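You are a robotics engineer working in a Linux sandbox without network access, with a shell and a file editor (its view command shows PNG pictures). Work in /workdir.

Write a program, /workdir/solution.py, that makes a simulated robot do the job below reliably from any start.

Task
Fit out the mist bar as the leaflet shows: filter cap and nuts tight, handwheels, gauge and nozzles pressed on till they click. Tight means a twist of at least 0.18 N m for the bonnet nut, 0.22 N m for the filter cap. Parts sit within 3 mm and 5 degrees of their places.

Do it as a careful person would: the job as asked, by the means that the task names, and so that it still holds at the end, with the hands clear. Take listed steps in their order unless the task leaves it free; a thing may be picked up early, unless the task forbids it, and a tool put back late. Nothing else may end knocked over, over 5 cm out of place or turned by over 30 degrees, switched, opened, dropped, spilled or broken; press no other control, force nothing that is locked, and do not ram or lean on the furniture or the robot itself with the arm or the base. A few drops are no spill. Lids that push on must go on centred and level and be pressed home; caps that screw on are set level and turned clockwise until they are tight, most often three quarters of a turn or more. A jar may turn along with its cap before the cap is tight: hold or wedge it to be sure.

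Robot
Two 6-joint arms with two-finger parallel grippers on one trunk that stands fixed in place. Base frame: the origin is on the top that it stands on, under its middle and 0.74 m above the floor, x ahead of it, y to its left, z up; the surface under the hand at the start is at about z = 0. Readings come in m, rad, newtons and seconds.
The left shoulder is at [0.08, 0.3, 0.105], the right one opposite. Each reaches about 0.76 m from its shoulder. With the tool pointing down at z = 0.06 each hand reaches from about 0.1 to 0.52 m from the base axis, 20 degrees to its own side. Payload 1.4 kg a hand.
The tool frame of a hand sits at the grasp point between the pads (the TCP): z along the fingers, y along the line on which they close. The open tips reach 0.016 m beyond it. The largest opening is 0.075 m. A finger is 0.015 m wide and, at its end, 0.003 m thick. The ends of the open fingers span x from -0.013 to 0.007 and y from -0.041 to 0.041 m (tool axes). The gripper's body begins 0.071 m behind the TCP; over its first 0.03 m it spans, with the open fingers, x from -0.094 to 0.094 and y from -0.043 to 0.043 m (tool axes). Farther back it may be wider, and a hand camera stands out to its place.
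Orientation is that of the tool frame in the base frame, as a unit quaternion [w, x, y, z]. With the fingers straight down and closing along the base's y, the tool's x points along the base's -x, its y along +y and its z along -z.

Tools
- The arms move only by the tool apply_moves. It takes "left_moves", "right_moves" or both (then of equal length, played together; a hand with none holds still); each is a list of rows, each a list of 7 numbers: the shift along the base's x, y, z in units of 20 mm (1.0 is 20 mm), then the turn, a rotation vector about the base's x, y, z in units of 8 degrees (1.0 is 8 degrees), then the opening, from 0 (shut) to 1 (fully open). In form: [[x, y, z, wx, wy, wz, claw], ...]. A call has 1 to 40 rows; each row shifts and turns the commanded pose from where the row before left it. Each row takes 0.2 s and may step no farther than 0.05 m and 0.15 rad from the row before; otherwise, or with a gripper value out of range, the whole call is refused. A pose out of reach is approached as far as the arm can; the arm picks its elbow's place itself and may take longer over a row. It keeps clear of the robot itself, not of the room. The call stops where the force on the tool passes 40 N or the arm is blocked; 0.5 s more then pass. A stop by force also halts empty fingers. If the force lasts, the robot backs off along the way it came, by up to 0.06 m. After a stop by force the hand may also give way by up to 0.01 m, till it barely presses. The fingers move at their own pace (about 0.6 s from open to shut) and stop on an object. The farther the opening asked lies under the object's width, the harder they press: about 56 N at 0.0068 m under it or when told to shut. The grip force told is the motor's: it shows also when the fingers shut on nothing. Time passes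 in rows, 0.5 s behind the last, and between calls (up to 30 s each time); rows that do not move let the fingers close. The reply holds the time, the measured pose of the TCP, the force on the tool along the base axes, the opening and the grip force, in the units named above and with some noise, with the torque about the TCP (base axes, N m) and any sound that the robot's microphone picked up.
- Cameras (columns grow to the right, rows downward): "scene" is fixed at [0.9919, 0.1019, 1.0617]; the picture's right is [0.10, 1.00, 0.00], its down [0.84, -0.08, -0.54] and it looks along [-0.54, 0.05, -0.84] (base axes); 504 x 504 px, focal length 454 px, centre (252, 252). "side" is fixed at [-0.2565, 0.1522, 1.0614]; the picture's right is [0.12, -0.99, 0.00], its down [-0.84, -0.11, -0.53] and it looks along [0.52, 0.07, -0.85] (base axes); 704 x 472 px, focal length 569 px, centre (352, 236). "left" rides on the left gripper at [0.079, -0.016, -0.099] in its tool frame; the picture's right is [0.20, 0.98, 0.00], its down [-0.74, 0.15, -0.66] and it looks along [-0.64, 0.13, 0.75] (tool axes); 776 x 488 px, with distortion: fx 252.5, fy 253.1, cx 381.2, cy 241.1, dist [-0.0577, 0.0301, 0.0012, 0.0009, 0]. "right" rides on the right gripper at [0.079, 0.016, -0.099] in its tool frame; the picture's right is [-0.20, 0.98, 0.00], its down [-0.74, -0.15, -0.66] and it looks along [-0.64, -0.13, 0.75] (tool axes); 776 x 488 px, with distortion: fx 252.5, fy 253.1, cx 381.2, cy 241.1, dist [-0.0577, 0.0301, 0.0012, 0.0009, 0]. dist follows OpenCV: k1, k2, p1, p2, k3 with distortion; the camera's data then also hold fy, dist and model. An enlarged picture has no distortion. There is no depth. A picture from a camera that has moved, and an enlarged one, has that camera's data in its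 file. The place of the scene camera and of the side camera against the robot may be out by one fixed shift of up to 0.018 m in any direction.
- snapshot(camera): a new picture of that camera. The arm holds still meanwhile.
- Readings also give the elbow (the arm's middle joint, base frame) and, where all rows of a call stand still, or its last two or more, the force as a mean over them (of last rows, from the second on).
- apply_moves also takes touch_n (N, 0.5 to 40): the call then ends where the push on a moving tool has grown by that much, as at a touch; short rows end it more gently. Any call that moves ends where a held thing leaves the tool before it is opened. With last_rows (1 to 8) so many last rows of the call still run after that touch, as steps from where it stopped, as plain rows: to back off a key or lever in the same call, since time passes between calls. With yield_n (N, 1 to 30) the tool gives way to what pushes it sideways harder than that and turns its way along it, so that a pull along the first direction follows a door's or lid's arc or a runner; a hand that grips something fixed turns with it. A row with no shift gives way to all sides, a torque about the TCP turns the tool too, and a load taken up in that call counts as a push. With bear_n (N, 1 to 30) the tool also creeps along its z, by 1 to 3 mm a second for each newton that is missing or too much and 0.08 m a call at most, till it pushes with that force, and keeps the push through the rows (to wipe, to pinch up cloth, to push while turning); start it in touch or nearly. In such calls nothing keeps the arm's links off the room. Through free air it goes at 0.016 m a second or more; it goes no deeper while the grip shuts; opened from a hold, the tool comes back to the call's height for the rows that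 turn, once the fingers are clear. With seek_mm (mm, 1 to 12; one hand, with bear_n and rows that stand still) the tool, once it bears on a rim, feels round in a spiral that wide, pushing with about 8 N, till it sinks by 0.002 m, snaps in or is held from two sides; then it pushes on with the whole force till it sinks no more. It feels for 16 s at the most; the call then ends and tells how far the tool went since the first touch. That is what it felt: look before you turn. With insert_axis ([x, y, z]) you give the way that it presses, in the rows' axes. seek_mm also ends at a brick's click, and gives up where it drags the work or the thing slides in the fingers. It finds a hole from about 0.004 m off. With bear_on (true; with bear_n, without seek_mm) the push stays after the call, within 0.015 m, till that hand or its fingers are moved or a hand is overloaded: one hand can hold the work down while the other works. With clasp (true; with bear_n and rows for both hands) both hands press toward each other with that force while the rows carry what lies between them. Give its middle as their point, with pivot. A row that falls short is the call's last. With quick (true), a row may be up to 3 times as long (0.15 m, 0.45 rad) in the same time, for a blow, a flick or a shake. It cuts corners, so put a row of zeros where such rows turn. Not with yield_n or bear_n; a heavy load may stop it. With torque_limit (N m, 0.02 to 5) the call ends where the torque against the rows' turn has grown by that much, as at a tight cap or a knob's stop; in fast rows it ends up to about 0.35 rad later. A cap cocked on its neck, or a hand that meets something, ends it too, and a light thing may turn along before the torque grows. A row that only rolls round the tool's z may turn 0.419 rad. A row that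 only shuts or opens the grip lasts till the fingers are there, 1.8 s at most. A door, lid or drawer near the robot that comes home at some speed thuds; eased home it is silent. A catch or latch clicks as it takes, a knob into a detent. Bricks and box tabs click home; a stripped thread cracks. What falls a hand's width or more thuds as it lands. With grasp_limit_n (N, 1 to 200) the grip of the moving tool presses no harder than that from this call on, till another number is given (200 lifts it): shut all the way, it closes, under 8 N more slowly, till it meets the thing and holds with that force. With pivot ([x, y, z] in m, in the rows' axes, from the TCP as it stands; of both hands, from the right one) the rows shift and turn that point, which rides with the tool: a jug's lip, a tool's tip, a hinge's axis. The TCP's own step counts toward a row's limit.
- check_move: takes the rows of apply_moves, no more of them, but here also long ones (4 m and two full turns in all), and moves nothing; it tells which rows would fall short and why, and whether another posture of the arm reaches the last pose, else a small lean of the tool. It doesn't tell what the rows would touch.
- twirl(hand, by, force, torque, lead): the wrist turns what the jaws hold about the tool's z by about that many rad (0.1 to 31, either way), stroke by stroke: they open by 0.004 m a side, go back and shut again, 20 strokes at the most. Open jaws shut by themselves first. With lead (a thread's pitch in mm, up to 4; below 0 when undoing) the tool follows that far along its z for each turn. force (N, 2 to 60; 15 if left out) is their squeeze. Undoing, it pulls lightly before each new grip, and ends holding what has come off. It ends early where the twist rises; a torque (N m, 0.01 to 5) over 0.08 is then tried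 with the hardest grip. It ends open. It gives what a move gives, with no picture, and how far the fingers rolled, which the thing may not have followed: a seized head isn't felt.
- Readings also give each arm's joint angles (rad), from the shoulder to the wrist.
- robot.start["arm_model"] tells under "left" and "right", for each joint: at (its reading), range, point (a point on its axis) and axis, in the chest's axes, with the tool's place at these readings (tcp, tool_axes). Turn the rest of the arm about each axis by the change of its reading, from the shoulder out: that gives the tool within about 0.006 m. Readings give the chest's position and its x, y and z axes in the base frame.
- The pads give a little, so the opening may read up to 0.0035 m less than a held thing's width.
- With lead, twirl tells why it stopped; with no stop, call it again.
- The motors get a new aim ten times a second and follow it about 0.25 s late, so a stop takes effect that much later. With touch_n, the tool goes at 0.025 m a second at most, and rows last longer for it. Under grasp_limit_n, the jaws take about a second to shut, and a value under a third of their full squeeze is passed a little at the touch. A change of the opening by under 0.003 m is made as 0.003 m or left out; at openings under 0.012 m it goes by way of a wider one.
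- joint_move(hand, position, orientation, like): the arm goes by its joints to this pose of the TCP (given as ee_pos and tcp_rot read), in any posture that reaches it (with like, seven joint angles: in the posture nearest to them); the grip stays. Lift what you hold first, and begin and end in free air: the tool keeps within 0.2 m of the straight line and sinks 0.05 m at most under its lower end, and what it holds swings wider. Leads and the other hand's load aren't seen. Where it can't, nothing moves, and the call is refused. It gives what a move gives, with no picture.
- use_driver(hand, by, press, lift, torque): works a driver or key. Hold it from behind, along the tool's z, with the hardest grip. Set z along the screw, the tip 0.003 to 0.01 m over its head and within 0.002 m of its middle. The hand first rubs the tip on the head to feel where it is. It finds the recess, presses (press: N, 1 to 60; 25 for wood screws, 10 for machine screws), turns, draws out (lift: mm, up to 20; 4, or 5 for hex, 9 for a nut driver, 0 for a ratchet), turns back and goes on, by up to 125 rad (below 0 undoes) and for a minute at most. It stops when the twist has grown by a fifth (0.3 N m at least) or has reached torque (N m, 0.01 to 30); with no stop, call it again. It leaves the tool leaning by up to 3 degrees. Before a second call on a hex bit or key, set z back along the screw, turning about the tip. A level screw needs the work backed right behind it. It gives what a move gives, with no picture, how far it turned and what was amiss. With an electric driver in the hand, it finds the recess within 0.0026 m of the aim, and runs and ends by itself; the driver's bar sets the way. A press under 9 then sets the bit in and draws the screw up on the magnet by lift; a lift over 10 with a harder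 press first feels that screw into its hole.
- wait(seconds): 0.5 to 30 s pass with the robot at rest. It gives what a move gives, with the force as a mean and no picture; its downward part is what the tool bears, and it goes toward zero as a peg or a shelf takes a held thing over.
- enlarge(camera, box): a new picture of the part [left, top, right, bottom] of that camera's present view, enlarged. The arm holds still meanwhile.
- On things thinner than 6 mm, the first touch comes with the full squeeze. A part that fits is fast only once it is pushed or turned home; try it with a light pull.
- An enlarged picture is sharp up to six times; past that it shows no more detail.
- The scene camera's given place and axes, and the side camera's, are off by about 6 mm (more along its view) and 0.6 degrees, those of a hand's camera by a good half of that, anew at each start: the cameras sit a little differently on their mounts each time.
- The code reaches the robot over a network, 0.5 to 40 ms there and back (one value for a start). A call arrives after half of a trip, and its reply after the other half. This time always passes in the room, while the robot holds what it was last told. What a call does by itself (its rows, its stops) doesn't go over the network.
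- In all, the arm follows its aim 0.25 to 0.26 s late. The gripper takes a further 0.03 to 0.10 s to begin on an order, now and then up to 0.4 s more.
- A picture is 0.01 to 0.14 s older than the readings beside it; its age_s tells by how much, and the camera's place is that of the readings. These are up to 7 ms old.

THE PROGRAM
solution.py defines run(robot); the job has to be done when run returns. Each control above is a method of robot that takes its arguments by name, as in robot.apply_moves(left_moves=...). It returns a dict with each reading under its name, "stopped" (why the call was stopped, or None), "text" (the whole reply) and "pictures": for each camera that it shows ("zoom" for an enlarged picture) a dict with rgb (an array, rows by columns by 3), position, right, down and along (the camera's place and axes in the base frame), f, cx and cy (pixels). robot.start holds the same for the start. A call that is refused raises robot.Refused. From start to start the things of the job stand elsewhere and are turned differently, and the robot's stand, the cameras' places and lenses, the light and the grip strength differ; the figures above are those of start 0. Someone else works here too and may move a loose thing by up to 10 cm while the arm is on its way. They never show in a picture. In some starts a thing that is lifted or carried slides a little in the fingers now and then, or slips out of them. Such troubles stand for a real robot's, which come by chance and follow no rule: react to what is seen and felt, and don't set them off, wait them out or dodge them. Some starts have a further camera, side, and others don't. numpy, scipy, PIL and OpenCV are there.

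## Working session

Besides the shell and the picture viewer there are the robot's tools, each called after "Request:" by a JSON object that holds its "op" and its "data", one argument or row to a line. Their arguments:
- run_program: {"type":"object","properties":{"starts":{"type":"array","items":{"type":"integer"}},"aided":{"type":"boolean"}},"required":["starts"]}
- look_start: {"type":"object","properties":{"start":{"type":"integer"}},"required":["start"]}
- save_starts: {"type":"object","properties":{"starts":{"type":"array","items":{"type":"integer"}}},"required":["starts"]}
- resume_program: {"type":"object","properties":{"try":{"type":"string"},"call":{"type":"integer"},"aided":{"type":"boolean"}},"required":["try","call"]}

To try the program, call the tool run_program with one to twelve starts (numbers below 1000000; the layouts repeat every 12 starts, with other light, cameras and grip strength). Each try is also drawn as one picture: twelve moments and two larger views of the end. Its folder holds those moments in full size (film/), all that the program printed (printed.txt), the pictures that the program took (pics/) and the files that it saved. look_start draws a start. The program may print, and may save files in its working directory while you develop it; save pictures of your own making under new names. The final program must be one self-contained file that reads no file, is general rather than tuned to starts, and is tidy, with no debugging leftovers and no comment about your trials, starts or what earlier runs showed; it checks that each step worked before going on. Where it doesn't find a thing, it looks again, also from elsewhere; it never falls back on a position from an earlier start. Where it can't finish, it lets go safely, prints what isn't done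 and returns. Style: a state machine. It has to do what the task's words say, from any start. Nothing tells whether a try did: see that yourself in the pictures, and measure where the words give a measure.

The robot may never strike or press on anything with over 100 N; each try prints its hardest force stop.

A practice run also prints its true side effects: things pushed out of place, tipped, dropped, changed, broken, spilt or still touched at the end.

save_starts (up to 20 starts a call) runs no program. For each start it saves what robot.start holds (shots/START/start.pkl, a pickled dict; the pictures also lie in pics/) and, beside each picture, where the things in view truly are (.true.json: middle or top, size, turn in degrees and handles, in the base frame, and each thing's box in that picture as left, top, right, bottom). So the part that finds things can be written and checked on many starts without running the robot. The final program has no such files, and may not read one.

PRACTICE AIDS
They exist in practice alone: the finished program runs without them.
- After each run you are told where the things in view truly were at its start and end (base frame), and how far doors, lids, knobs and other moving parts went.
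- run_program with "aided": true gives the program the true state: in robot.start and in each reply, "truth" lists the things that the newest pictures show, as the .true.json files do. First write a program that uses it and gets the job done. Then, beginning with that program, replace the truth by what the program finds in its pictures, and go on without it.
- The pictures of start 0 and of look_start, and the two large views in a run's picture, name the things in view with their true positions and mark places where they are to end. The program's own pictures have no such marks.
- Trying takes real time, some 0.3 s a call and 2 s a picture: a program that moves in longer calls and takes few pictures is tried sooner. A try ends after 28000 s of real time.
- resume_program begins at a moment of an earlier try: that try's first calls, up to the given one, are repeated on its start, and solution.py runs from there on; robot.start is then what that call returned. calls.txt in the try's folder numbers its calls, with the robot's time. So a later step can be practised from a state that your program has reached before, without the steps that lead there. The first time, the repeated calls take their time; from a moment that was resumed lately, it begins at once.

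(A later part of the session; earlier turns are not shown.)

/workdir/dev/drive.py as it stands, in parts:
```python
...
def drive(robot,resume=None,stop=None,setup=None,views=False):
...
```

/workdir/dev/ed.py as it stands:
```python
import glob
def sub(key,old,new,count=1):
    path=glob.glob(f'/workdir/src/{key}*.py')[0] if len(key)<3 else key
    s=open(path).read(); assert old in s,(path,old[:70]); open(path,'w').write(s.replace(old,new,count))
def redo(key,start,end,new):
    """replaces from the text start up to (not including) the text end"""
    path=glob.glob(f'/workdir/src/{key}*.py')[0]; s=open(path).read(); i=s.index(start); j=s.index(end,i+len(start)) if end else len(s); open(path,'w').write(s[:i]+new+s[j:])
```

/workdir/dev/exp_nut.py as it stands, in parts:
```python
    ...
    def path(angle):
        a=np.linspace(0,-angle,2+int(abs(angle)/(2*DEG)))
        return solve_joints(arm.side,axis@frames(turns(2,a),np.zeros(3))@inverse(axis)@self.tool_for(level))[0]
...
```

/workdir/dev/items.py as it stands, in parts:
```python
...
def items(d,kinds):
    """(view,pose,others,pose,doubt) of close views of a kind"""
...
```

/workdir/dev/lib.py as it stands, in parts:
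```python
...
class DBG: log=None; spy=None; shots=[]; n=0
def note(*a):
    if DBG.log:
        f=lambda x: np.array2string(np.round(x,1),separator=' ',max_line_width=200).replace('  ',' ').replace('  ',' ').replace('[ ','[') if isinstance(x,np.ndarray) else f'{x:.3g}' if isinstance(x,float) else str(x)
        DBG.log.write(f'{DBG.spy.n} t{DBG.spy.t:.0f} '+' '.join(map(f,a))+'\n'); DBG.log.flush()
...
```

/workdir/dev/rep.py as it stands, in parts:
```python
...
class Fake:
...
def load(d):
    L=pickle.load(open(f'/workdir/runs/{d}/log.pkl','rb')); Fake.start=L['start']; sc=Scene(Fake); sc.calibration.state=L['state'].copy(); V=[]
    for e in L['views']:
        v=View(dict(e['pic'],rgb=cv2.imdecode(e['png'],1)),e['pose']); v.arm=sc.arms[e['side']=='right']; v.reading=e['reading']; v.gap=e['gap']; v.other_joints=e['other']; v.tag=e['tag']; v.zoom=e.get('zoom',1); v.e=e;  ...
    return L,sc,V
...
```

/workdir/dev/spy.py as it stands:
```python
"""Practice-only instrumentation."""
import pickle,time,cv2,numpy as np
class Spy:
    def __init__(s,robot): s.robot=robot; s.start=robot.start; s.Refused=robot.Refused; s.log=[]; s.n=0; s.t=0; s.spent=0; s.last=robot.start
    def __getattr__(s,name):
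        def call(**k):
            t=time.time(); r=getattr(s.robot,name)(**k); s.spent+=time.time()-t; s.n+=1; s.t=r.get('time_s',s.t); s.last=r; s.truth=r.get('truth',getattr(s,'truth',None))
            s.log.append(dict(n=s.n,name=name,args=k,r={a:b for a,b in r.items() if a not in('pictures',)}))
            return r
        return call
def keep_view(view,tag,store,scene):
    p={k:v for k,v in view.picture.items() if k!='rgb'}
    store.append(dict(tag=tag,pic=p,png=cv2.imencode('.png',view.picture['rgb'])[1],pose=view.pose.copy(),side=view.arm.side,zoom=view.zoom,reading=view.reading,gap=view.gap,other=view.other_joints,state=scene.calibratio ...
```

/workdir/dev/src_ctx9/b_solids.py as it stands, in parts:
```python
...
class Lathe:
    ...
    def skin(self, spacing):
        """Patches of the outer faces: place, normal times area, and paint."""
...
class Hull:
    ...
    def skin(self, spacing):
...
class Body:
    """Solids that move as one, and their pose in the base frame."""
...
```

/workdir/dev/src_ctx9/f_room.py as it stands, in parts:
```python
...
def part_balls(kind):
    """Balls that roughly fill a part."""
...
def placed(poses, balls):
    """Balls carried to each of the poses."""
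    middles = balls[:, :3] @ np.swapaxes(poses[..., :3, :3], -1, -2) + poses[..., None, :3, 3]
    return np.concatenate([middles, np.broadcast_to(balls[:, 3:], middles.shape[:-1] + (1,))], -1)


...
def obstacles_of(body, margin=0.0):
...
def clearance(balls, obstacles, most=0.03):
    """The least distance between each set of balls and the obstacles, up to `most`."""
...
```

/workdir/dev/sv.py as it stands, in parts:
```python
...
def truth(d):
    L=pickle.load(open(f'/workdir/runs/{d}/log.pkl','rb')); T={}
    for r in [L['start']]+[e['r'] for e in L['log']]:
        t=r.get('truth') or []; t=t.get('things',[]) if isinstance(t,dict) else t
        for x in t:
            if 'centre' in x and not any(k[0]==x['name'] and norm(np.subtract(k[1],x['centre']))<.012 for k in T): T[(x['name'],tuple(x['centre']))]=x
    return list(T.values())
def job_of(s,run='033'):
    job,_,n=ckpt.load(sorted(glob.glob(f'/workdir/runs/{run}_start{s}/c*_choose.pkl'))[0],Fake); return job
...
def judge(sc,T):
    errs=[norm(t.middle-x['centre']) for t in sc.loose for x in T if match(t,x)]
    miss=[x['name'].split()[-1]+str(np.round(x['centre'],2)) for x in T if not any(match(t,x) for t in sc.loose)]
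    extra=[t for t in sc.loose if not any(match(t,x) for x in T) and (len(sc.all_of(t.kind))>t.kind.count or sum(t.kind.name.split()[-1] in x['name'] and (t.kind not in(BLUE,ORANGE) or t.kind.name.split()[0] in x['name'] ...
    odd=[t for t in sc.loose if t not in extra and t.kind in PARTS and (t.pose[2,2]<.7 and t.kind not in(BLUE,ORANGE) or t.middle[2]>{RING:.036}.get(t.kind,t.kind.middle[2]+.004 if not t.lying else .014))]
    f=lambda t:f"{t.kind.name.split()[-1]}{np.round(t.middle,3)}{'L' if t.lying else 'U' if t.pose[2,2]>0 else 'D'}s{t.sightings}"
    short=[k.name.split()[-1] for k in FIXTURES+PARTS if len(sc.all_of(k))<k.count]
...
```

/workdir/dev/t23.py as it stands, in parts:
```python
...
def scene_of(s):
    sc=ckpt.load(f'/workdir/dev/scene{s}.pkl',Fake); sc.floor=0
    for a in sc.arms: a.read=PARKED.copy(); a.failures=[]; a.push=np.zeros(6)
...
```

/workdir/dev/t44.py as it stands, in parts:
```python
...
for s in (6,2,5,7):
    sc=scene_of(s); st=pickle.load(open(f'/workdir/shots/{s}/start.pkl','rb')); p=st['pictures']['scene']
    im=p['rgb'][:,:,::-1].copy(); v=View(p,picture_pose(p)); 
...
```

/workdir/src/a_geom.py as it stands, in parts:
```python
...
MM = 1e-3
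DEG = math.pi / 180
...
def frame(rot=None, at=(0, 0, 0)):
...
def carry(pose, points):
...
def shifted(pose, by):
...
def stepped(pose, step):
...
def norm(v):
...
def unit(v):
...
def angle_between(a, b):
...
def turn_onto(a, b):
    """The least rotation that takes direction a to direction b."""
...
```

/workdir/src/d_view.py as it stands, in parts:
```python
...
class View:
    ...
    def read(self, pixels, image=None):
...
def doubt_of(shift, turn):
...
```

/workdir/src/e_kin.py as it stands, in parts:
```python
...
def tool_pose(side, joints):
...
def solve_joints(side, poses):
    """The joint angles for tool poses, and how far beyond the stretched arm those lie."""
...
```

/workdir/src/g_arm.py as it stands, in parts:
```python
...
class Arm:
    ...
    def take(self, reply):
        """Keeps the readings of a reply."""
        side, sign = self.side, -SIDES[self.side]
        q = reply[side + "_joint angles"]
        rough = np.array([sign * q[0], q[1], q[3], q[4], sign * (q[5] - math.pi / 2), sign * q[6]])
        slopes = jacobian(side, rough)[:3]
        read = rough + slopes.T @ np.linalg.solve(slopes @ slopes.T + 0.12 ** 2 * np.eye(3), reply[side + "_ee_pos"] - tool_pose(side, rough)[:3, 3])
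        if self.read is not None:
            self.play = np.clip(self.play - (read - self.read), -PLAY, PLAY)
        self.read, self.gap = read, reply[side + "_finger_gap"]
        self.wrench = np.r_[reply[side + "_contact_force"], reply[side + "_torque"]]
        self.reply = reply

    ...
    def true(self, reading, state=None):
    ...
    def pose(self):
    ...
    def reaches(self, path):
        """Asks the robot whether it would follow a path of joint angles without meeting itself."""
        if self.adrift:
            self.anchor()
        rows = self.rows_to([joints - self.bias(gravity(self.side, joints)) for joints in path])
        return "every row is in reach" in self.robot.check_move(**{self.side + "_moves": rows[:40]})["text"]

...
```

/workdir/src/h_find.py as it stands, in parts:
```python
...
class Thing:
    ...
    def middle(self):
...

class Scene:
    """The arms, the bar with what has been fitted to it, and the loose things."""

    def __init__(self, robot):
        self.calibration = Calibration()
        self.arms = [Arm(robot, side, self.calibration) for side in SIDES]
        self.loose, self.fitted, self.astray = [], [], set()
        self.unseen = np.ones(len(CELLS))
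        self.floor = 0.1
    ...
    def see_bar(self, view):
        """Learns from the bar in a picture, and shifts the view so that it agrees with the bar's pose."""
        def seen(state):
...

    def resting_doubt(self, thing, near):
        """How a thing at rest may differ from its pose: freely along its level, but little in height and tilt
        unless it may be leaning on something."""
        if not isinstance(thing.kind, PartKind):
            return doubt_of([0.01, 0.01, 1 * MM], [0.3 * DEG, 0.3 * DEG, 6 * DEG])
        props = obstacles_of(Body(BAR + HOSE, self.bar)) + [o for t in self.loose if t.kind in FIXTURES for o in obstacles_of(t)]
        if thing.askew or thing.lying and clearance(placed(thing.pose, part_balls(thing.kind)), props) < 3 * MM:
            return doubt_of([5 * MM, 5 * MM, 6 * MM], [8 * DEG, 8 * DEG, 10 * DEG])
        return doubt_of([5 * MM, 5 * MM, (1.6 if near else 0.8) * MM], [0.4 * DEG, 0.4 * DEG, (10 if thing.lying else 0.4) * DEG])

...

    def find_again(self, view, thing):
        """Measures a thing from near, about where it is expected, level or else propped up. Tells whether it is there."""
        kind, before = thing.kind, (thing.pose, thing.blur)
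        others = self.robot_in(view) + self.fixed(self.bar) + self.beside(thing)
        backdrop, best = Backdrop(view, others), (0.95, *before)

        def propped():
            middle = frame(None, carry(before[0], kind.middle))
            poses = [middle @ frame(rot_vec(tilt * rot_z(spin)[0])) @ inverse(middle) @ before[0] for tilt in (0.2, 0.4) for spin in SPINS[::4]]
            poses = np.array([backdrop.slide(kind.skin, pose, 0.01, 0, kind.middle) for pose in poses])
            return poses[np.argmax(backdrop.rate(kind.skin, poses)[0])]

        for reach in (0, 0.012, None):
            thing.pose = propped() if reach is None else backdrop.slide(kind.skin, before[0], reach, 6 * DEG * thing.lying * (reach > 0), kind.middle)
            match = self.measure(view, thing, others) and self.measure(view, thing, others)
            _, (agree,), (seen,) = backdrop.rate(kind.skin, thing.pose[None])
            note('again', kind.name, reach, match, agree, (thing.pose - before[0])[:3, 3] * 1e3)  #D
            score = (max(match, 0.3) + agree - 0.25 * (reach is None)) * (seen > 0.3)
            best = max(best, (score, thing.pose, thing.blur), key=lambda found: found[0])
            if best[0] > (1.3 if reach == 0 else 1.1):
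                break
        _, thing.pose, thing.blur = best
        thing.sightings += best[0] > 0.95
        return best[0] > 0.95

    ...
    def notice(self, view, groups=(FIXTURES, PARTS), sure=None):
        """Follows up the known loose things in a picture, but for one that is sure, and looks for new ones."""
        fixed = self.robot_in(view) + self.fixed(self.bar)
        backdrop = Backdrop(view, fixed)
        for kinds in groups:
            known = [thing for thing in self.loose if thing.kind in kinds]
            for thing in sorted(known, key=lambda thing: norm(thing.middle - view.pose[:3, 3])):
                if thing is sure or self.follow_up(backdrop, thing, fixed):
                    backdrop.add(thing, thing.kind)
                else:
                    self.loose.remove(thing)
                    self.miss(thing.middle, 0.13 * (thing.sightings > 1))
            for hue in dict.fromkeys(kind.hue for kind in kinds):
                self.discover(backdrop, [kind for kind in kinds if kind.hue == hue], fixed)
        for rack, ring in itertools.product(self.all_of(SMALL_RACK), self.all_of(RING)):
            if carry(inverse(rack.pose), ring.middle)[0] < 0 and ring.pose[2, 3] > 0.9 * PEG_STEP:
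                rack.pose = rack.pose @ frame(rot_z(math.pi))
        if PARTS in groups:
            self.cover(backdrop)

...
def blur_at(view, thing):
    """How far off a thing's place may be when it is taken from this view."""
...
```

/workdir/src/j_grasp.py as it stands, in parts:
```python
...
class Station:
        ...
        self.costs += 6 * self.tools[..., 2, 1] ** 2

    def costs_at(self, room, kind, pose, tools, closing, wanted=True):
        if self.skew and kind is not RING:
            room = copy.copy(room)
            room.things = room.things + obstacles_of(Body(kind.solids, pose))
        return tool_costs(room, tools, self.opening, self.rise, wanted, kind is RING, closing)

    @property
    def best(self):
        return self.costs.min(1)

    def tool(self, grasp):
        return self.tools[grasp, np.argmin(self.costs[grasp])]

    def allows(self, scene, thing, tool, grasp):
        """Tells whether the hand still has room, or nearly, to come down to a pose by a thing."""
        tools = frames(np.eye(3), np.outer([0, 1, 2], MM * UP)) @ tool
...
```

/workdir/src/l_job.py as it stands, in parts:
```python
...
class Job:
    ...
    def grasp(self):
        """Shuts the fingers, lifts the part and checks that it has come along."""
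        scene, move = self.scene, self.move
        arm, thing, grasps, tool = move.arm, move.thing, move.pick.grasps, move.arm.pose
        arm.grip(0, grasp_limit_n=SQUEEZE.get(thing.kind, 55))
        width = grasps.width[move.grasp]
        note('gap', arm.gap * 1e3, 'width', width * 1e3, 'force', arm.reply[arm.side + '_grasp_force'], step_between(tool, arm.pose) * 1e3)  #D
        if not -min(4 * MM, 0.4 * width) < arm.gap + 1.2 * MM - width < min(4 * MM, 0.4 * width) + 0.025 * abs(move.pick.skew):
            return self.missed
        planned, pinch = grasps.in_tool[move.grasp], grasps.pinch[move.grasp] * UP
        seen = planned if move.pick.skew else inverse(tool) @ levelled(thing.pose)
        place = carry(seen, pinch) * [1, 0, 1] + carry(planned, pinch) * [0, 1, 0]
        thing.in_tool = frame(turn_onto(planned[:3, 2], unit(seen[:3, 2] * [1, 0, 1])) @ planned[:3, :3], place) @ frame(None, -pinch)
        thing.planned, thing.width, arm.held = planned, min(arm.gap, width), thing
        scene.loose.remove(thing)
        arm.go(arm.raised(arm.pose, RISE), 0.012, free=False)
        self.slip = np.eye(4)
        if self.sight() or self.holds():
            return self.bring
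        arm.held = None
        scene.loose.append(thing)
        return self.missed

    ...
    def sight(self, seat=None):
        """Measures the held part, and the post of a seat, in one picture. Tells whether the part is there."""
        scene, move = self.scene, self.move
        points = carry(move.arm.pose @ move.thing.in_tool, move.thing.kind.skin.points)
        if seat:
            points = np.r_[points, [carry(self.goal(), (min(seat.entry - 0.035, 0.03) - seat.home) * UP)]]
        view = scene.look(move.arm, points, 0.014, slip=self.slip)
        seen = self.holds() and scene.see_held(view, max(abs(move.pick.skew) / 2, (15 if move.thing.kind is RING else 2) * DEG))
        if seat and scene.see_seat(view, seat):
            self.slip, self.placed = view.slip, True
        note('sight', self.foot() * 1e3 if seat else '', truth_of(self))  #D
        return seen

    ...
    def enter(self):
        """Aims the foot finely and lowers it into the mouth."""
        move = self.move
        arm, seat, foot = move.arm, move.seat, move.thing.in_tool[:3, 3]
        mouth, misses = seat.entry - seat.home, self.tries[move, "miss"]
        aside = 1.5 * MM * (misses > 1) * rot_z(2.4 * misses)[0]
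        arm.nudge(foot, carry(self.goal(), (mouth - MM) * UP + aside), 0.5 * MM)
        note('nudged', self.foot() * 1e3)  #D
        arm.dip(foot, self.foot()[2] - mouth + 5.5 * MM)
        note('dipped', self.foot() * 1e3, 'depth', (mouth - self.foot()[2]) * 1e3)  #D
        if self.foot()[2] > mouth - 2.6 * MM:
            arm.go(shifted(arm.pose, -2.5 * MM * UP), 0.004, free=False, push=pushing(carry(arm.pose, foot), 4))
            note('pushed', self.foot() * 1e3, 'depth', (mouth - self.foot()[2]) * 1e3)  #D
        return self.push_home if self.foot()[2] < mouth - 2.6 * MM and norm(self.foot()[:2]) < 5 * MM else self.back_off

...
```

```bash
cd /workdir/dev && cat > e8.py <<'E'
from ed import *
redo('h','    @property\n    def askew','class Scene:','''    def righted(self):
        """Its pose, tilted about its middle to the nearest of the ways in which it rests on a level top."""
        axis = self.pose[:3, 2]
        rest = min(self.kind.rests, key=lambda rest: abs(rest[2, 2] - axis[2]))
        turn = turn_onto(axis, np.r_[axis[:2] / (norm(axis[:2]) + 1e-9) * rest[0, 2], rest[2, 2]])
        return frame(turn, self.middle) @ shifted(self.pose, -self.middle)


''')
redo('h','    def resting_doubt','    def find_again','''    def gap_to_props(self, kind, pose):
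        """How far a part is from the bar and the other things on which it may lean."""
        props = [Body(BAR + HOSE, self.bar)] + [thing for thing in self.loose if thing.kind in FIXTURES]
        return clearance(placed(pose, part_balls(kind)), [obstacle for prop in props for obstacle in obstacles_of(prop)])

    def measure(self, view, thing, others):
        """Fits a resting thing to a view: as lying level or, where it may lean on something and that fits better, as tilted.
        One picture tells little about its distance, so it is slid along the line of sight to what it rests on."""
        kind, sight = thing.kind, thing.middle - view.pose[:3, 3]
        down, reach = sight / max(-sight[2], 0.5 * norm(sight)), 2 * MM + 3 * norm(sight) / view.f
        if kind in FIXTURES:
            doubt = doubt_of([0.01, 0.01, MM], np.array([0.3, 0.3, 6]) * DEG)
        else:
            doubt = doubt_of([5 * MM, 5 * MM, (1.6 if norm(sight) < 0.25 else 0.8) * MM], np.array([0.4, 0.4, 10 if thing.lying else 0.4]) * DEG)
        level = shifted(thing.righted(), down * (thing.middle[2] - thing.level))
        fit = Fit(view, Body(thing.solids, level), others, doubt, reach, thing.righted())
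        askew = angle_between(level[:3, 2], thing.pose[:3, 2]) > 5 * DEG
        if kind in PARTS and (askew or thing.lying and self.gap_to_props(kind, thing.pose) < 3 * MM):
            leaning = Fit(view, thing, others, doubt_of(np.array([5, 5, 4]) * MM, np.array([8, 8, 10]) * DEG), reach)
            if leaning.match > fit.match + 0.07:
                fit = leaning
                fit.pose = shifted(fit.pose, down * np.clip(min(carry(fit.pose, kind.skin.points)[:, 2].min(), max(
                    self.gap_to_props(kind, fit.pose), 0) + 0.02 * (thing.level < kind.radius + 3 * MM)), -0.012, 0.012))
        sound = fit.match > 0.4 and fit.points > 6
        if sound:
            thing.pose, thing.blur = fit.pose, blur_at(view, thing)
        return fit.match * sound

''')
sub('h','''        for rack, ring in itertools.product(''','''        for twins in itertools.combinations(list(self.loose), 2):
            if twins[0].kind is twins[1].kind and norm(twins[0].middle - twins[1].middle) < 8 * MM and set(twins) <= set(self.loose):
                self.loose.remove(twins[twins[1] is not sure])
        for rack, ring in itertools.product(''')
E
python e8.py; grep -n "askew\|resting_doubt" ../src/*.py | cut -c1-120; grep -n "def turn_onto" -A8 ../src/a_geom.py; cat t19.py | cut -c1-200 | head -30; cat sv.py | cut -c1-220 | head -30
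```

```text
../src/h_find.py:133:        askew = angle_between(level[:3, 2], thing.pose[:3, 2]) > 5 * DEG
../src/h_find.py:134:        if kind in PARTS and (askew or thing.lying and self.gap_to_props(kind, thing.pose) < 3 * MM
80:def turn_onto(a, b):
81-    """The least rotation that takes direction a to direction b."""
82-    axis = np.cross(a, b)
83-    if norm(axis) < 1e-9:
84-        axis = np.cross(a, [0.3, 0.5, 0.8])
85-    return rot_vec(unit(axis) * angle_between(a, b))
86-
87-
88-def wrap(a):
from rep import *
def truth_of(s): return json.load(open(f'/workdir/shots/{s%12}/pics/000_scene.true.json'))['things']
def replay(d,crops):
    L,sc,V=load(d); T=truth_of(int(d.split('start')[1])); t0=time.time(); cur=[None]; meas=sc.measure
    def m2(view,thing,others):
        ok=meas(view,thing,others)
        if ok and not hasattr(thing,'born'): thing.born=(view,thing.pose.copy(),cur[0])
        return ok
    sc.measure=m2; hist=[]
    F=[v for v in V if v.tag=='full']; F=F[[v.tag for v in V].index('zoom')-1:]
    for v in F[:10]: sc.see_bar(v); sc.notice(v,(FIXTURES,))
    for i,v in enumerate(F):
        cur[0]=i; sc.see_bar(v); sc.notice(v); hist.append(sum(min(len(sc.all_of(k)),k.count) for k in PARTS+FIXTURES))
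    errs=[]; bad=[]
    for t in sc.loose:
        c=[norm(t.middle-x['centre']) for x in T if all(w in x['name'] for w in t.kind.name.split())]
        if c and min(c)<.02: errs.append(min(c)); t.ok=True
        else: t.ok=False; bad.append(t)
    miss=[(x['name'],x['centre']) for x in T if not any(t.ok and norm(t.middle-x['centre'])<.02 for t in sc.loose)]
    print(d,'t%.0f'%(time.time()-t0),[len(sc.all_of(k)) for k in FIXTURES+PARTS],'err',np.round(np.percentile(errs,[50,100])*1e3,1),'found by view',hist,'missing',miss)
    for t in bad:
        if len(sc.all_of(t.kind))==t.kind.count and t.kind in FIXTURES+(CAP,GAUGE) and '-a' not in sys.argv: continue
        v,pose,i=t.born; im=overlay(v,[Outline(v,Body(t.solids,pose),[],3)]); (u,w),=v.project(carry(pose,t.kind.middle))[0]; r=int(np.clip(1.5*t.kind.reach*v.f/v.project(carry(pose,t.kind.middle))[1]
        im=cv2.resize(cv2.getRectSubPix(im,(2*r,2*r),(float(u),float(w))),(150,150),interpolation=cv2.INTER_AREA); cv2.putText(im,f'{t.kind.name[-6:]} {"L" if t.lying else "U" if t.pose[2,2]>0 else "D
    return sc
if __name__=='__main__':
    crops=[]
    for d in sys.argv[1:]:
        if d[0]!='-': replay(d,crops)
    if crops: mont(crops[:60],10,'/workdir/v/m.png')
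import os; os.environ['OMP_NUM_THREADS']=os.environ['OPENBLAS_NUM_THREADS']='1'
from rep import *
import ckpt
def truth(d):
    L=pickle.load(open(f'/workdir/runs/{d}/log.pkl','rb')); T={}
    for r in [L['start']]+[e['r'] for e in L['log']]:
        t=r.get('truth') or []; t=t.get('things',[]) if isinstance(t,dict) else t
        for x in t:
            if 'centre' in x and not any(k[0]==x['name'] and norm(np.subtract(k[1],x['centre']))<.012 for k in T): T[(x['name'],tuple(x['centre']))]=x
    return list(T.values())
def job_of(s,run='033'):
    job,_,n=ckpt.load(sorted(glob.glob(f'/workdir/runs/{run}_start{s}/c*_choose.pkl'))[0],Fake); return job
def match(t,x): return t.kind.name.split()[-1] in x['name'] and (t.kind not in(BLUE,ORANGE) or t.kind.name.split()[0] in x['name']) and norm(t.middle-x['centre'])<.02
def judge(sc,T):
    errs=[norm(t.middle-x['centre']) for t in sc.loose for x in T if match(t,x)]
    miss=[x['name'].split()[-1]+str(np.round(x['centre'],2)) for x in T if not any(match(t,x) for t in sc.loose)]
    extra=[t for t in sc.loose if not any(match(t,x) for x in T) and (len(sc.all_of(t.kind))>t.kind.count or sum(t.kind.name.split()[-1] in x['name'] and (t.kind not in(BLUE,ORANGE) or t.kind.name.split()[0] in x['name']
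    odd=[t for t in sc.loose if t not in extra and t.kind in PARTS and (t.pose[2,2]<.7 and t.kind not in(BLUE,ORANGE) or t.middle[2]>{RING:.036}.get(t.kind,t.kind.middle[2]+.004 if not t.lying else .014))]
    f=lambda t:f"{t.kind.name.split()[-1]}{np.round(t.middle,3)}{'L' if t.lying else 'U' if t.pose[2,2]>0 else 'D'}s{t.sightings}"
    short=[k.name.split()[-1] for k in FIXTURES+PARTS if len(sc.all_of(k))<k.count]
    return f"nT {len(T)} err {np.round(np.percentile(errs,[50,100])*1e3)} short {short} miss {miss} extra {[f(t) for t in extra]} odd {[f(t) for t in odd]}".replace("'","").replace('  ',' '),extra+odd
if __name__=='__main__':
    for s in range(12,24): print(s,judge(job_of(s).scene,truth(f'033_start{s}'))[0])
    print({x['name'] for s in range(12,24) for x in truth(f'033_start{s}')})
```

```bash
cd /workdir/dev && cat > e9.py <<'E'
from ed import *
redo('h','                fit = leaning\n','        sound = fit.match > 0.4','''                fit, lowest = leaning, carry(leaning.pose, kind.skin.points)[:, 2].min()
                fit.pose = shifted(fit.pose, down * lowest * (lowest < 9 * MM))
''')
E
python e9.py; cat rep.py | cut -c1-240; grep -n "def keep_view" -A8 spy.py | cut -c1-220; python - <<'E'
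import json,glob
for s in range(12):
    T={}
    for f in glob.glob(f'/workdir/shots/{s}/pics/*.true.json'):
        for t in json.load(open(f))['things']: T[tuple(t['centre'])]=t
    print(s,[(t['name'][:3],t.get('tilt'),t['centre']) for t in T.values() if 'nozzle' in t['name'] and abs(t.get('tilt',0)-87.5)>2.6])
E
```

```text
from barmodel import *
import json,time
class Fake:
    class Refused(Exception): pass
def load(d):
    L=pickle.load(open(f'/workdir/runs/{d}/log.pkl','rb')); Fake.start=L['start']; sc=Scene(Fake); sc.calibration.state=L['state'].copy(); V=[]
    for e in L['views']:
        v=View(dict(e['pic'],rgb=cv2.imdecode(e['png'],1)),e['pose']); v.arm=sc.arms[e['side']=='right']; v.reading=e['reading']; v.gap=e['gap']; v.other_joints=e['other']; v.tag=e['tag']; v.zoom=e.get('zoom',1); v.e=e; V.append(v)
    return L,sc,V
def bgr(v): return v.picture['rgb'][:,:,::-1].copy()
11:def keep_view(view,tag,store,scene):
12-    p={k:v for k,v in view.picture.items() if k!='rgb'}
13-    store.append(dict(tag=tag,pic=p,png=cv2.imencode('.png',view.picture['rgb'])[1],pose=view.pose.copy(),side=view.arm.side,zoom=view.zoom,reading=view.reading,gap=view.gap,other=view.other_joints,state=scene.calibra
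0 []
1 []
2 []
3 [('blu', 96, [0.278, -0.413, 0.014])]
4 []
5 []
6 []
7 []
8 []
9 [('ora', 0, [0.231, 0.018, 0.04])]
10 []
11 []
```

```bash
cd /workdir/dev && cat > t66.py <<'E'
"""replay the survey views of 033 with the present detector"""
from sv import *
for s in map(int,sys.argv[1:]):
    d=f'033_start{s}'; L,sc,V=load(d); t0=time.time(); V=[v for v in V if v.e['n']>4 and not (v.tag=='zoom' and norm(v.pose[:3,3]-tool_pose(v.arm.side,v.reading)[:3,3])<1 and v.zoom>1 and abs(v.pose[:3,2]@unit(tool_pose(v.arm.side,v.reading)[:3,3]-v.pose[:3,3]))>2)]
    for groups in ((FIXTURES,),(FIXTURES,PARTS)):
        for v in V[:20] if len(groups)==1 else V: sc.see_bar(v); sc.notice(v,groups)
    T=truth(d); print(s,round(time.time()-t0),judge(sc,T)[0],[ (round((t.middle[2])*1e3),round(math.acos(t.pose[2,2])/DEG)) for t in sc.loose if t.kind in (BLUE,ORANGE)])
E
(python t66.py 15 16 > /tmp/a.txt 2>&1 &); python t66.py 12 19 2>&1 | tail -5 | cut -c1-400; sleep 3; tail -5 /tmp/a.txt | cut -c1-400
```

```text
12 19 nT 17 err [4. 5.] short [screen] miss [screen[0.37 0.51 0.03]] extra [] odd [] [(9, 87), (9, 87), (9, 87), (9, 87)]
19 18 nT 16 err [4. 7.] short [] miss [] extra [] odd [] [(9, 87), (9, 87), (9, 87), (9, 87)]
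15 19 nT 16 err [12. 16.] short [] miss [] extra [] odd [] [(9, 87), (9, 87), (9, 87), (9, 87)]
16 18 nT 16 err [ 7. 10.] short [] miss [] extra [] odd [] [(9, 87), (9, 87), (9, 87), (9, 87)]
```

```bash
cd /workdir/dev && python - <<'E' 2>&1 | cut -c1-300
from sv import *
for s in (12,19,15,16): print(s,judge(job_of(s).scene,truth(f'033_start{s}'))[0], [ (round((t.middle[2])*1e3),round(math.acos(t.pose[2,2])/DEG)) for t in job_of(s).scene.loose if t.kind in (BLUE,ORANGE)])
E
cat > /workdir/solution.py <<'E'
import sys; sys.path.insert(0,'/workdir/dev')
from drive import *
def run(robot): drive(robot,stop=lambda job,name: DBG.spy.t>2900 if hasattr(DBG.spy,'t') else False)
E
sed -n 1,17p lib.py | cut -c1-220; sed -n 1,10p spy.py | cut -c1-260;  sed -n 14,40p spy.py | cut -c1-260
```

```text
12 nT 17 err [ 3. 18.] short [screen] miss [screen[0.37 0.51 0.03]] extra [nut[ 0.408 -0.023 0.037]Ls0] odd [handwheel[0.517 0.409 0.022]Us1] [(9, 87), (9, 87), (9, 87), (13, 87)]
19 nT 16 err [ 4. 11.] short [] miss [] extra [] odd [ring[0.755 0.356 0.031]Ds1, nut[0.365 0.391 0.018]Ls0] [(9, 87), (10, 87), (9, 87), (9, 87)]
15 nT 16 err [14. 17.] short [rack, nozzle] miss [nozzle[ 0.13 -0.58 0.01]] extra [nut[0.46 0.377 0.018]Ls0, nut[ 0.12 -0.583 0.018]Ls0, ring[ 0.433 -0.016 0.003]Ds0] odd [] [(9, 89), (9, 87), (7, 91)]
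16 nT 16 err [ 8. 16.] short [] miss [] extra [nut[ 0.293 -0.282 0.018]Ls7, nut[ 0.43 -0.501 0.007]Ds3, nut[ 0.388 -0.5  0.007]Ds2, nut[0.163 0.374 0.018]Ls0] odd [nut[ 0.118 -0.434 0.018]Ls3] [(9, 87), (12, 85), (9, 87), (9, 87)]
import glob,sys,pickle,os
os.environ['OMP_NUM_THREADS']=os.environ['OPENBLAS_NUM_THREADS']='1'
sys.path[:0]=['/workdir/dev','/workdir']
class DBG: log=None; spy=None; shots=[]; n=0
def note(*a):
    if DBG.log:
        f=lambda x: np.array2string(np.round(x,1),separator=' ',max_line_width=200).replace('  ',' ').replace('  ',' ').replace('[ ','[') if isinstance(x,np.ndarray) else f'{x:.3g}' if isinstance(x,float) else str(x)
        DBG.log.write(f'{DBG.spy.n} t{DBG.spy.t:.0f} '+' '.join(map(f,a))+'\n'); DBG.log.flush()
def shot(view,tag,bodies=(),others=()):
    if DBG.log:
        im=view.picture['rgb'][:,:,::-1].copy()
        for b in bodies:
            for p in Outline(view,b,list(others),7.0).pixels: cv2.circle(im,tuple(int(v) for v in p*8),9,(255,0,255),-1,cv2.LINE_AA,3)
        cv2.putText(im,f'{DBG.spy.n} {tag}',(5,22),0,.8,(0,0,255),2); cv2.imwrite(f's{DBG.spy.n:04d}_{tag}.jpg',im)
for _f in sorted(glob.glob('/workdir/src/*.py')): exec(compile(open(_f).read(),_f,'exec'))
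cv2.setNumThreads(1)
np.set_printoptions(precision=4,suppress=True,linewidth=170)
"""Practice-only instrumentation."""
import pickle,time,cv2,numpy as np
class Spy:
    def __init__(s,robot): s.robot=robot; s.start=robot.start; s.Refused=robot.Refused; s.log=[]; s.n=0; s.t=0; s.spent=0; s.last=robot.start
    def __getattr__(s,name):
        def call(**k):
            t=time.time(); r=getattr(s.robot,name)(**k); s.spent+=time.time()-t; s.n+=1; s.t=r.get('time_s',s.t); s.last=r; s.truth=r.get('truth',getattr(s,'truth',None))
            s.log.append(dict(n=s.n,name=name,args=k,r={a:b for a,b in r.items() if a not in('pictures',)}))
            return r
        return call
```

```bash
cd /workdir/dev && cat > dry.py <<'E'
"""Dry run of the states with an ideal robot that sees nothing: only to find crashes."""
from t23 import *
import lib,traceback
class Ideal:
    class Refused(Exception): pass
    def __init__(s,job):
        s.job=job; s.n=0; s.t=0; s.cmd={a.side:tool_pose(a.side,a.aim) for a in job.scene.arms}; s.gap={a.side:a.gap for a in job.scene.arms}; s.width=.02; s.hold=True
    def reply(s):
        r=dict(stopped=None,text='',time_s=s.t); s.n+=1
        for side,P in s.cmd.items():
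            q=solve_joints(side,P)[0]-SAG; g=-SIDES[side]
            r.update({side+'_joint angles':[g*q[0],q[1],0,q[2],q[3],g*q[4]+math.pi/2,g*q[5]],side+'_ee_pos':tool_pose(side,q)[:3,3],side+'_finger_gap':s.gap[side],side+'_contact_force':[0,0,0],side+'_torque':[0,0,.6*(s.job.turned>3)],side+'_grasp_force':0})
        return r
    def apply_moves(s,**k):
        for side in SIDES:
            for row in k.get(side+'_moves',[]):
                s.cmd[side]=stepped(s.cmd[side],np.array(row[:6])*np.repeat([.02,8*DEG],3)); m=s.job.move; s.gap[side]=max(row[6]*OPEN,m.pick.grasps.width[m.grasp if m.grasp<len(m.pick.grasps.width) else 0]-.0012 if row[6]==0 and not s.gap.get('held') else s.gap.get('held',0)); s.t+=.2
        return s.reply()
    def joint_move(s,**k): return s.reply()
    def check_move(s,**k): return dict(text='every row is in reach')
    def enlarge(s,camera,box):
        a=s.job.scene.arms[camera=='right']; z=776/(box[2]-box[0]); s.n+=1
        return dict(pictures=dict(zoom=dict(a.lens,rgb=np.random.randint(120,130,(488,776,3)).astype(np.uint8),f=253*z,fy=253*z,cx=(381-box[0])*z,cy=(241-box[1])*z,dist=[0]*5)))
def dry(s,blind,steps=400,todo=None):
    sc=scene_of(s); Fake.start=pickle.load(open(f'/workdir/shots/{s}/start.pkl','rb')); job=Job(Fake); job.scene=job.survey.scene=sc; R=Ideal.__new__(Ideal)
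    for a in sc.arms: a.aim=a.read.copy(); a.stickiness=np.ones(6)*.1; a.heard=''; a.adrift=False
    R.__init__(job); job.robot=R; DBG.spy=R; DBG.log=open('/tmp/dry%d.txt'%s,'w'); os.chdir('/tmp')
    for a in sc.arms: a.robot=R
    if todo: job.todo=[job.todo[i] for i in todo]
    job.unchecked=[t for t in sc.loose if t.kind is BLUE]; sc.notice=lambda *a,**k:None; fa=sc.find_again; sc.find_again=lambda v,t:(fa(v,t),True)[1]
    if not blind:
        for nm in ('see_held','see_seat'): setattr(sc,nm,(lambda f:lambda v,x:(f(v,x),setattr(v,'slip',getattr(v,'slip',np.eye(4))),True)[2])(getattr(sc,nm)))
    state=job.choose; seen=collections.Counter()
    for _ in range(steps):
        seen[state.__name__]+=1; note('>',state.__name__)
        if state.__name__=='inspect' and seen['inspect']%2==0: job.felt=True
        state=state()
        if not state: break
    for nm in ('back_off','leave'):
        if job.move and job.move.seat or nm=='leave':
            job.move.arm.held=job.move.thing; job.move.thing.in_tool=job.move.thing.planned=job.move.pick.grasps.in_tool[job.move.grasp]; job.move.thing.width=.01; getattr(job,nm)()
    print(s,dict(seen))
if __name__=='__main__': dry(int(sys.argv[1]),sys.argv[2]=='b',int(sys.argv[3]),[int(x) for x in sys.argv[4:]])
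E
(timeout 280 python dry.py 5 b 60 3 7 > /tmp/a.txt 2>&1 &); timeout 280 python dry.py 9 s 90 1 2 6 2>&1 | tail -12 | cut -c1-400; sleep 20; tail -12 /tmp/a.txt | cut -c1-400
```

```text
Traceback (most recent call last):
  File "/workdir/dev/dry.py", line 43, in <module>
    if __name__=='__main__': dry(int(sys.argv[1]),sys.argv[2]=='b',int(sys.argv[3]),[int(x) for x in sys.argv[4:]])
                             ~~~^^^^^^^^^^^^^^^^^^^^^^^^^^^^^^^^^^^^^^^^^^^^^^^^^^^^^^^^^^^^^^^^^^^^^^^^^^^^^^^^^^^
  File "/workdir/dev/dry.py", line 37, in dry
    state=state()
  File "/workdir/src/l_job.py", line 575, in loosen
    scene.astray.add(thing.kind)
    ^^^^^^^^^^^^
AttributeError: 'Scene' object has no attribute 'astray'
5 {'choose': 5, 'rescue': 3, 'approach': 3, 'aim': 3, 'reach': 3, 'grasp': 3, 'bring': 11, 'put_down': 2, 'align': 9, 'baulk': 9, 'rethink': 8, 'set_aside': 1}
```

```bash
cd /workdir && ls && ls src dev && wc -l src/*.py && cat dev/drive.py && cat solution.py && cat dev/t23.py | head -60
```

```text
build.py
dev
mont.py
pics
runs
shots
solution.py
src
start0
v
dev:
__pycache__
bar.pkl
bar2.pkl
barmodel.py
bars.pkl
cal.pkl
cam.py
ckpt.py
drive.py
dry.py
e1.py
e2.py
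e3.py
e4.py
e5.py
e6.py
e7.py
e8.py
e9.py
ed.py
exp.py
exp2.py
exp_nut.py
exp_ring.py
id8.pkl
items.py
jl.py
kin.py
lag.py
lg.sh
lib.py
mkscenes.py
pv.py
rect.py
rep.py
scene0.pkl
scene1.pkl
scene10.pkl
scene11.pkl
scene2.pkl
scene3.pkl
scene4.pkl
scene5.pkl
scene6.pkl
scene7.pkl
scene8.pkl
scene9.pkl
see.py
shapes.py
sol_exp1.py
spy.py
src_ctx6
src_ctx7
src_ctx8
src_ctx9
sv.py
sv2.py
sv3.py
t1.py
t10.py
t11.py
t12.py
t13.py
t14.py
t15.py
t16.py
t17.py
t18.py
t19.py
t2.py
t20.py
t21.py
t22.py
t23.py
t23fix.py
t24.py
t25.py
t26.py
t27.py
t28.py
t29.py
t3.py
t30.py
t31.py
t32.py
t33.py
t34.py
t35.py
t36.py
t4.py
t40.py
t41.py
t42.py
t43.py
t44.py
t45.py
t46.py
t47.py
t5.py
t50.py
t51.py
t52.py
t53.py
t54.py
t55.py
t56.py
t57.py
t58.py
t6.py
t60.py
t61.py
t62.py
t63.py
t64.py
t65.py
t66.py
t7.py
t8.py
t9.py
topview.py

src:
a_geom.py
b_solids.py
c_models.py
d_view.py
e_kin.py
f_room.py
g_arm.py
h_find.py
i_plan.py
j_grasp.py
k_survey.py
l_job.py
    89 src/a_geom.py
   162 src/b_solids.py
   113 src/c_models.py
   271 src/d_view.py
    85 src/e_kin.py
    98 src/f_room.py
   294 src/g_arm.py
   377 src/h_find.py
    96 src/i_plan.py
   268 src/j_grasp.py
   117 src/k_survey.py
   580 src/l_job.py
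  2550 total
"""Practice driver: checkpoints and logs around the state machine."""
import lib,ckpt,time,traceback,os,glob
from lib import *
from spy import Spy,keep_view
def drive(robot,resume=None,stop=None,setup=None,views=False):
    R=Spy(robot); DBG.spy=R; DBG.log=open('log.txt','w'); t0=time.time(); store=[]
    if resume:
        job,name,R.n=ckpt.load(resume,R)
        for a in job.scene.arms:
            if a.side+'_ee_pos' in robot.start: a.take(robot.start)
    else: job,name=Job(R),'look_round'
    if views:
        look=lib.Scene.look
        def look2(s,arm,points=None,*a,**k):
            v=look(s,arm,points,*a,**k); keep_view(v,'full' if points is None else 'zoom',store,s); store[-1]['n']=R.n; return v
        lib.Scene.look=look2
    if setup: name=setup(job) or name
    state=getattr(job,name)
    try:
        while state:
            name=state.__name__; ckpt.save((job,name,R.n),f'c{R.n:04d}_{name}.pkl'); note('>',name)
            if stop and stop(job,name): break
            try: state=state()
            except robot.Refused as e:
                note('REFUSED',str(e)[:300],traceback.format_exc()[-700:]); state=job.choose if job.may('refusal',4) else None
    except Exception:
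        note(traceback.format_exc()); print(traceback.format_exc()[-600:])
    finally:
        note('real',round(time.time()-t0),'robot',round(R.spent),'cpu',round(time.process_time()))
        pickle.dump(dict(views=store,log=R.log,start=robot.start,state=job.scene.calibration.state),open('log.pkl','wb'))
import sys; sys.path.insert(0,'/workdir/dev')
from drive import *
def run(robot): drive(robot,stop=lambda job,name: DBG.spy.t>2900 if hasattr(DBG.spy,'t') else False)
"""Direct pick->seat feasibility on the saved scenes."""
import os; os.environ['OMP_NUM_THREADS']=os.environ['OPENBLAS_NUM_THREADS']='1'
from rep import *
import ckpt
def scene_of(s):
    sc=ckpt.load(f'/workdir/dev/scene{s}.pkl',Fake); sc.floor=0
    for a in sc.arms: a.read=PARKED.copy(); a.failures=[]; a.push=np.zeros(6)
    for t in sc.loose: t.solids=t.kind.solids; t.absences=0; t.blur=min(t.blur,.003); t.pose=frame(None,t.middle-t.kind.middle) if t.kind is RING else frame(None,t.middle*[1,1,0]) if t.kind in (NUT,WHEEL,CAP) else t.pose
    for k in FIXTURES+PARTS:
        for t in sorted(sc.all_of(k),key=lambda t:-t.sightings)[k.count:]: sc.loose.remove(t)
    return sc
if __name__=='__main__':
  t0=time.time(); print({k.name:len(grasps_of(k).cost) for k in PARTS},round(time.time()-t0,1))
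  for s in map(int,sys.argv[1:]):
    sc=scene_of(s); t0=time.time(); line=[]
    for step in STEPS:
        for seat in step:
            opts=[]
            for arm in sc.arms:
                S=seat_station(Room(sc,arm),seat)
                for t in sc.all_of(seat.kind):
                    if np.isfinite(S.best).any():
                        P=Station(Room(sc,arm,[t]),t.kind,t.pose,.012,wanted=np.isfinite(S.best)); c=P.best+S.best+P.grasps.cost; g=np.argmin(c); opts.append((c[g],arm.side[0],P.grasps.tilt[g]/DEG,t,P.best[g],S.best[g]))
            if not opts: line.append(seat.kind.name[-6:]+' none'); continue
            c,a,tilt,t,pc,scost=min(opts,key=lambda o:o[0]); line.append(f'{seat.kind.name[-5:]} {a} {tilt:.0f} {pc:.0f}+{scost:.0f}' if np.isfinite(c) else f'{seat.kind.name[-5:]} X{np.round(t.middle[:2],2)}')
            sc.loose.remove(t); sc.fitted.append(Thing(seat.kind,seat.pose))
    print(s,round(time.time()-t0),' | '.join(line))
```

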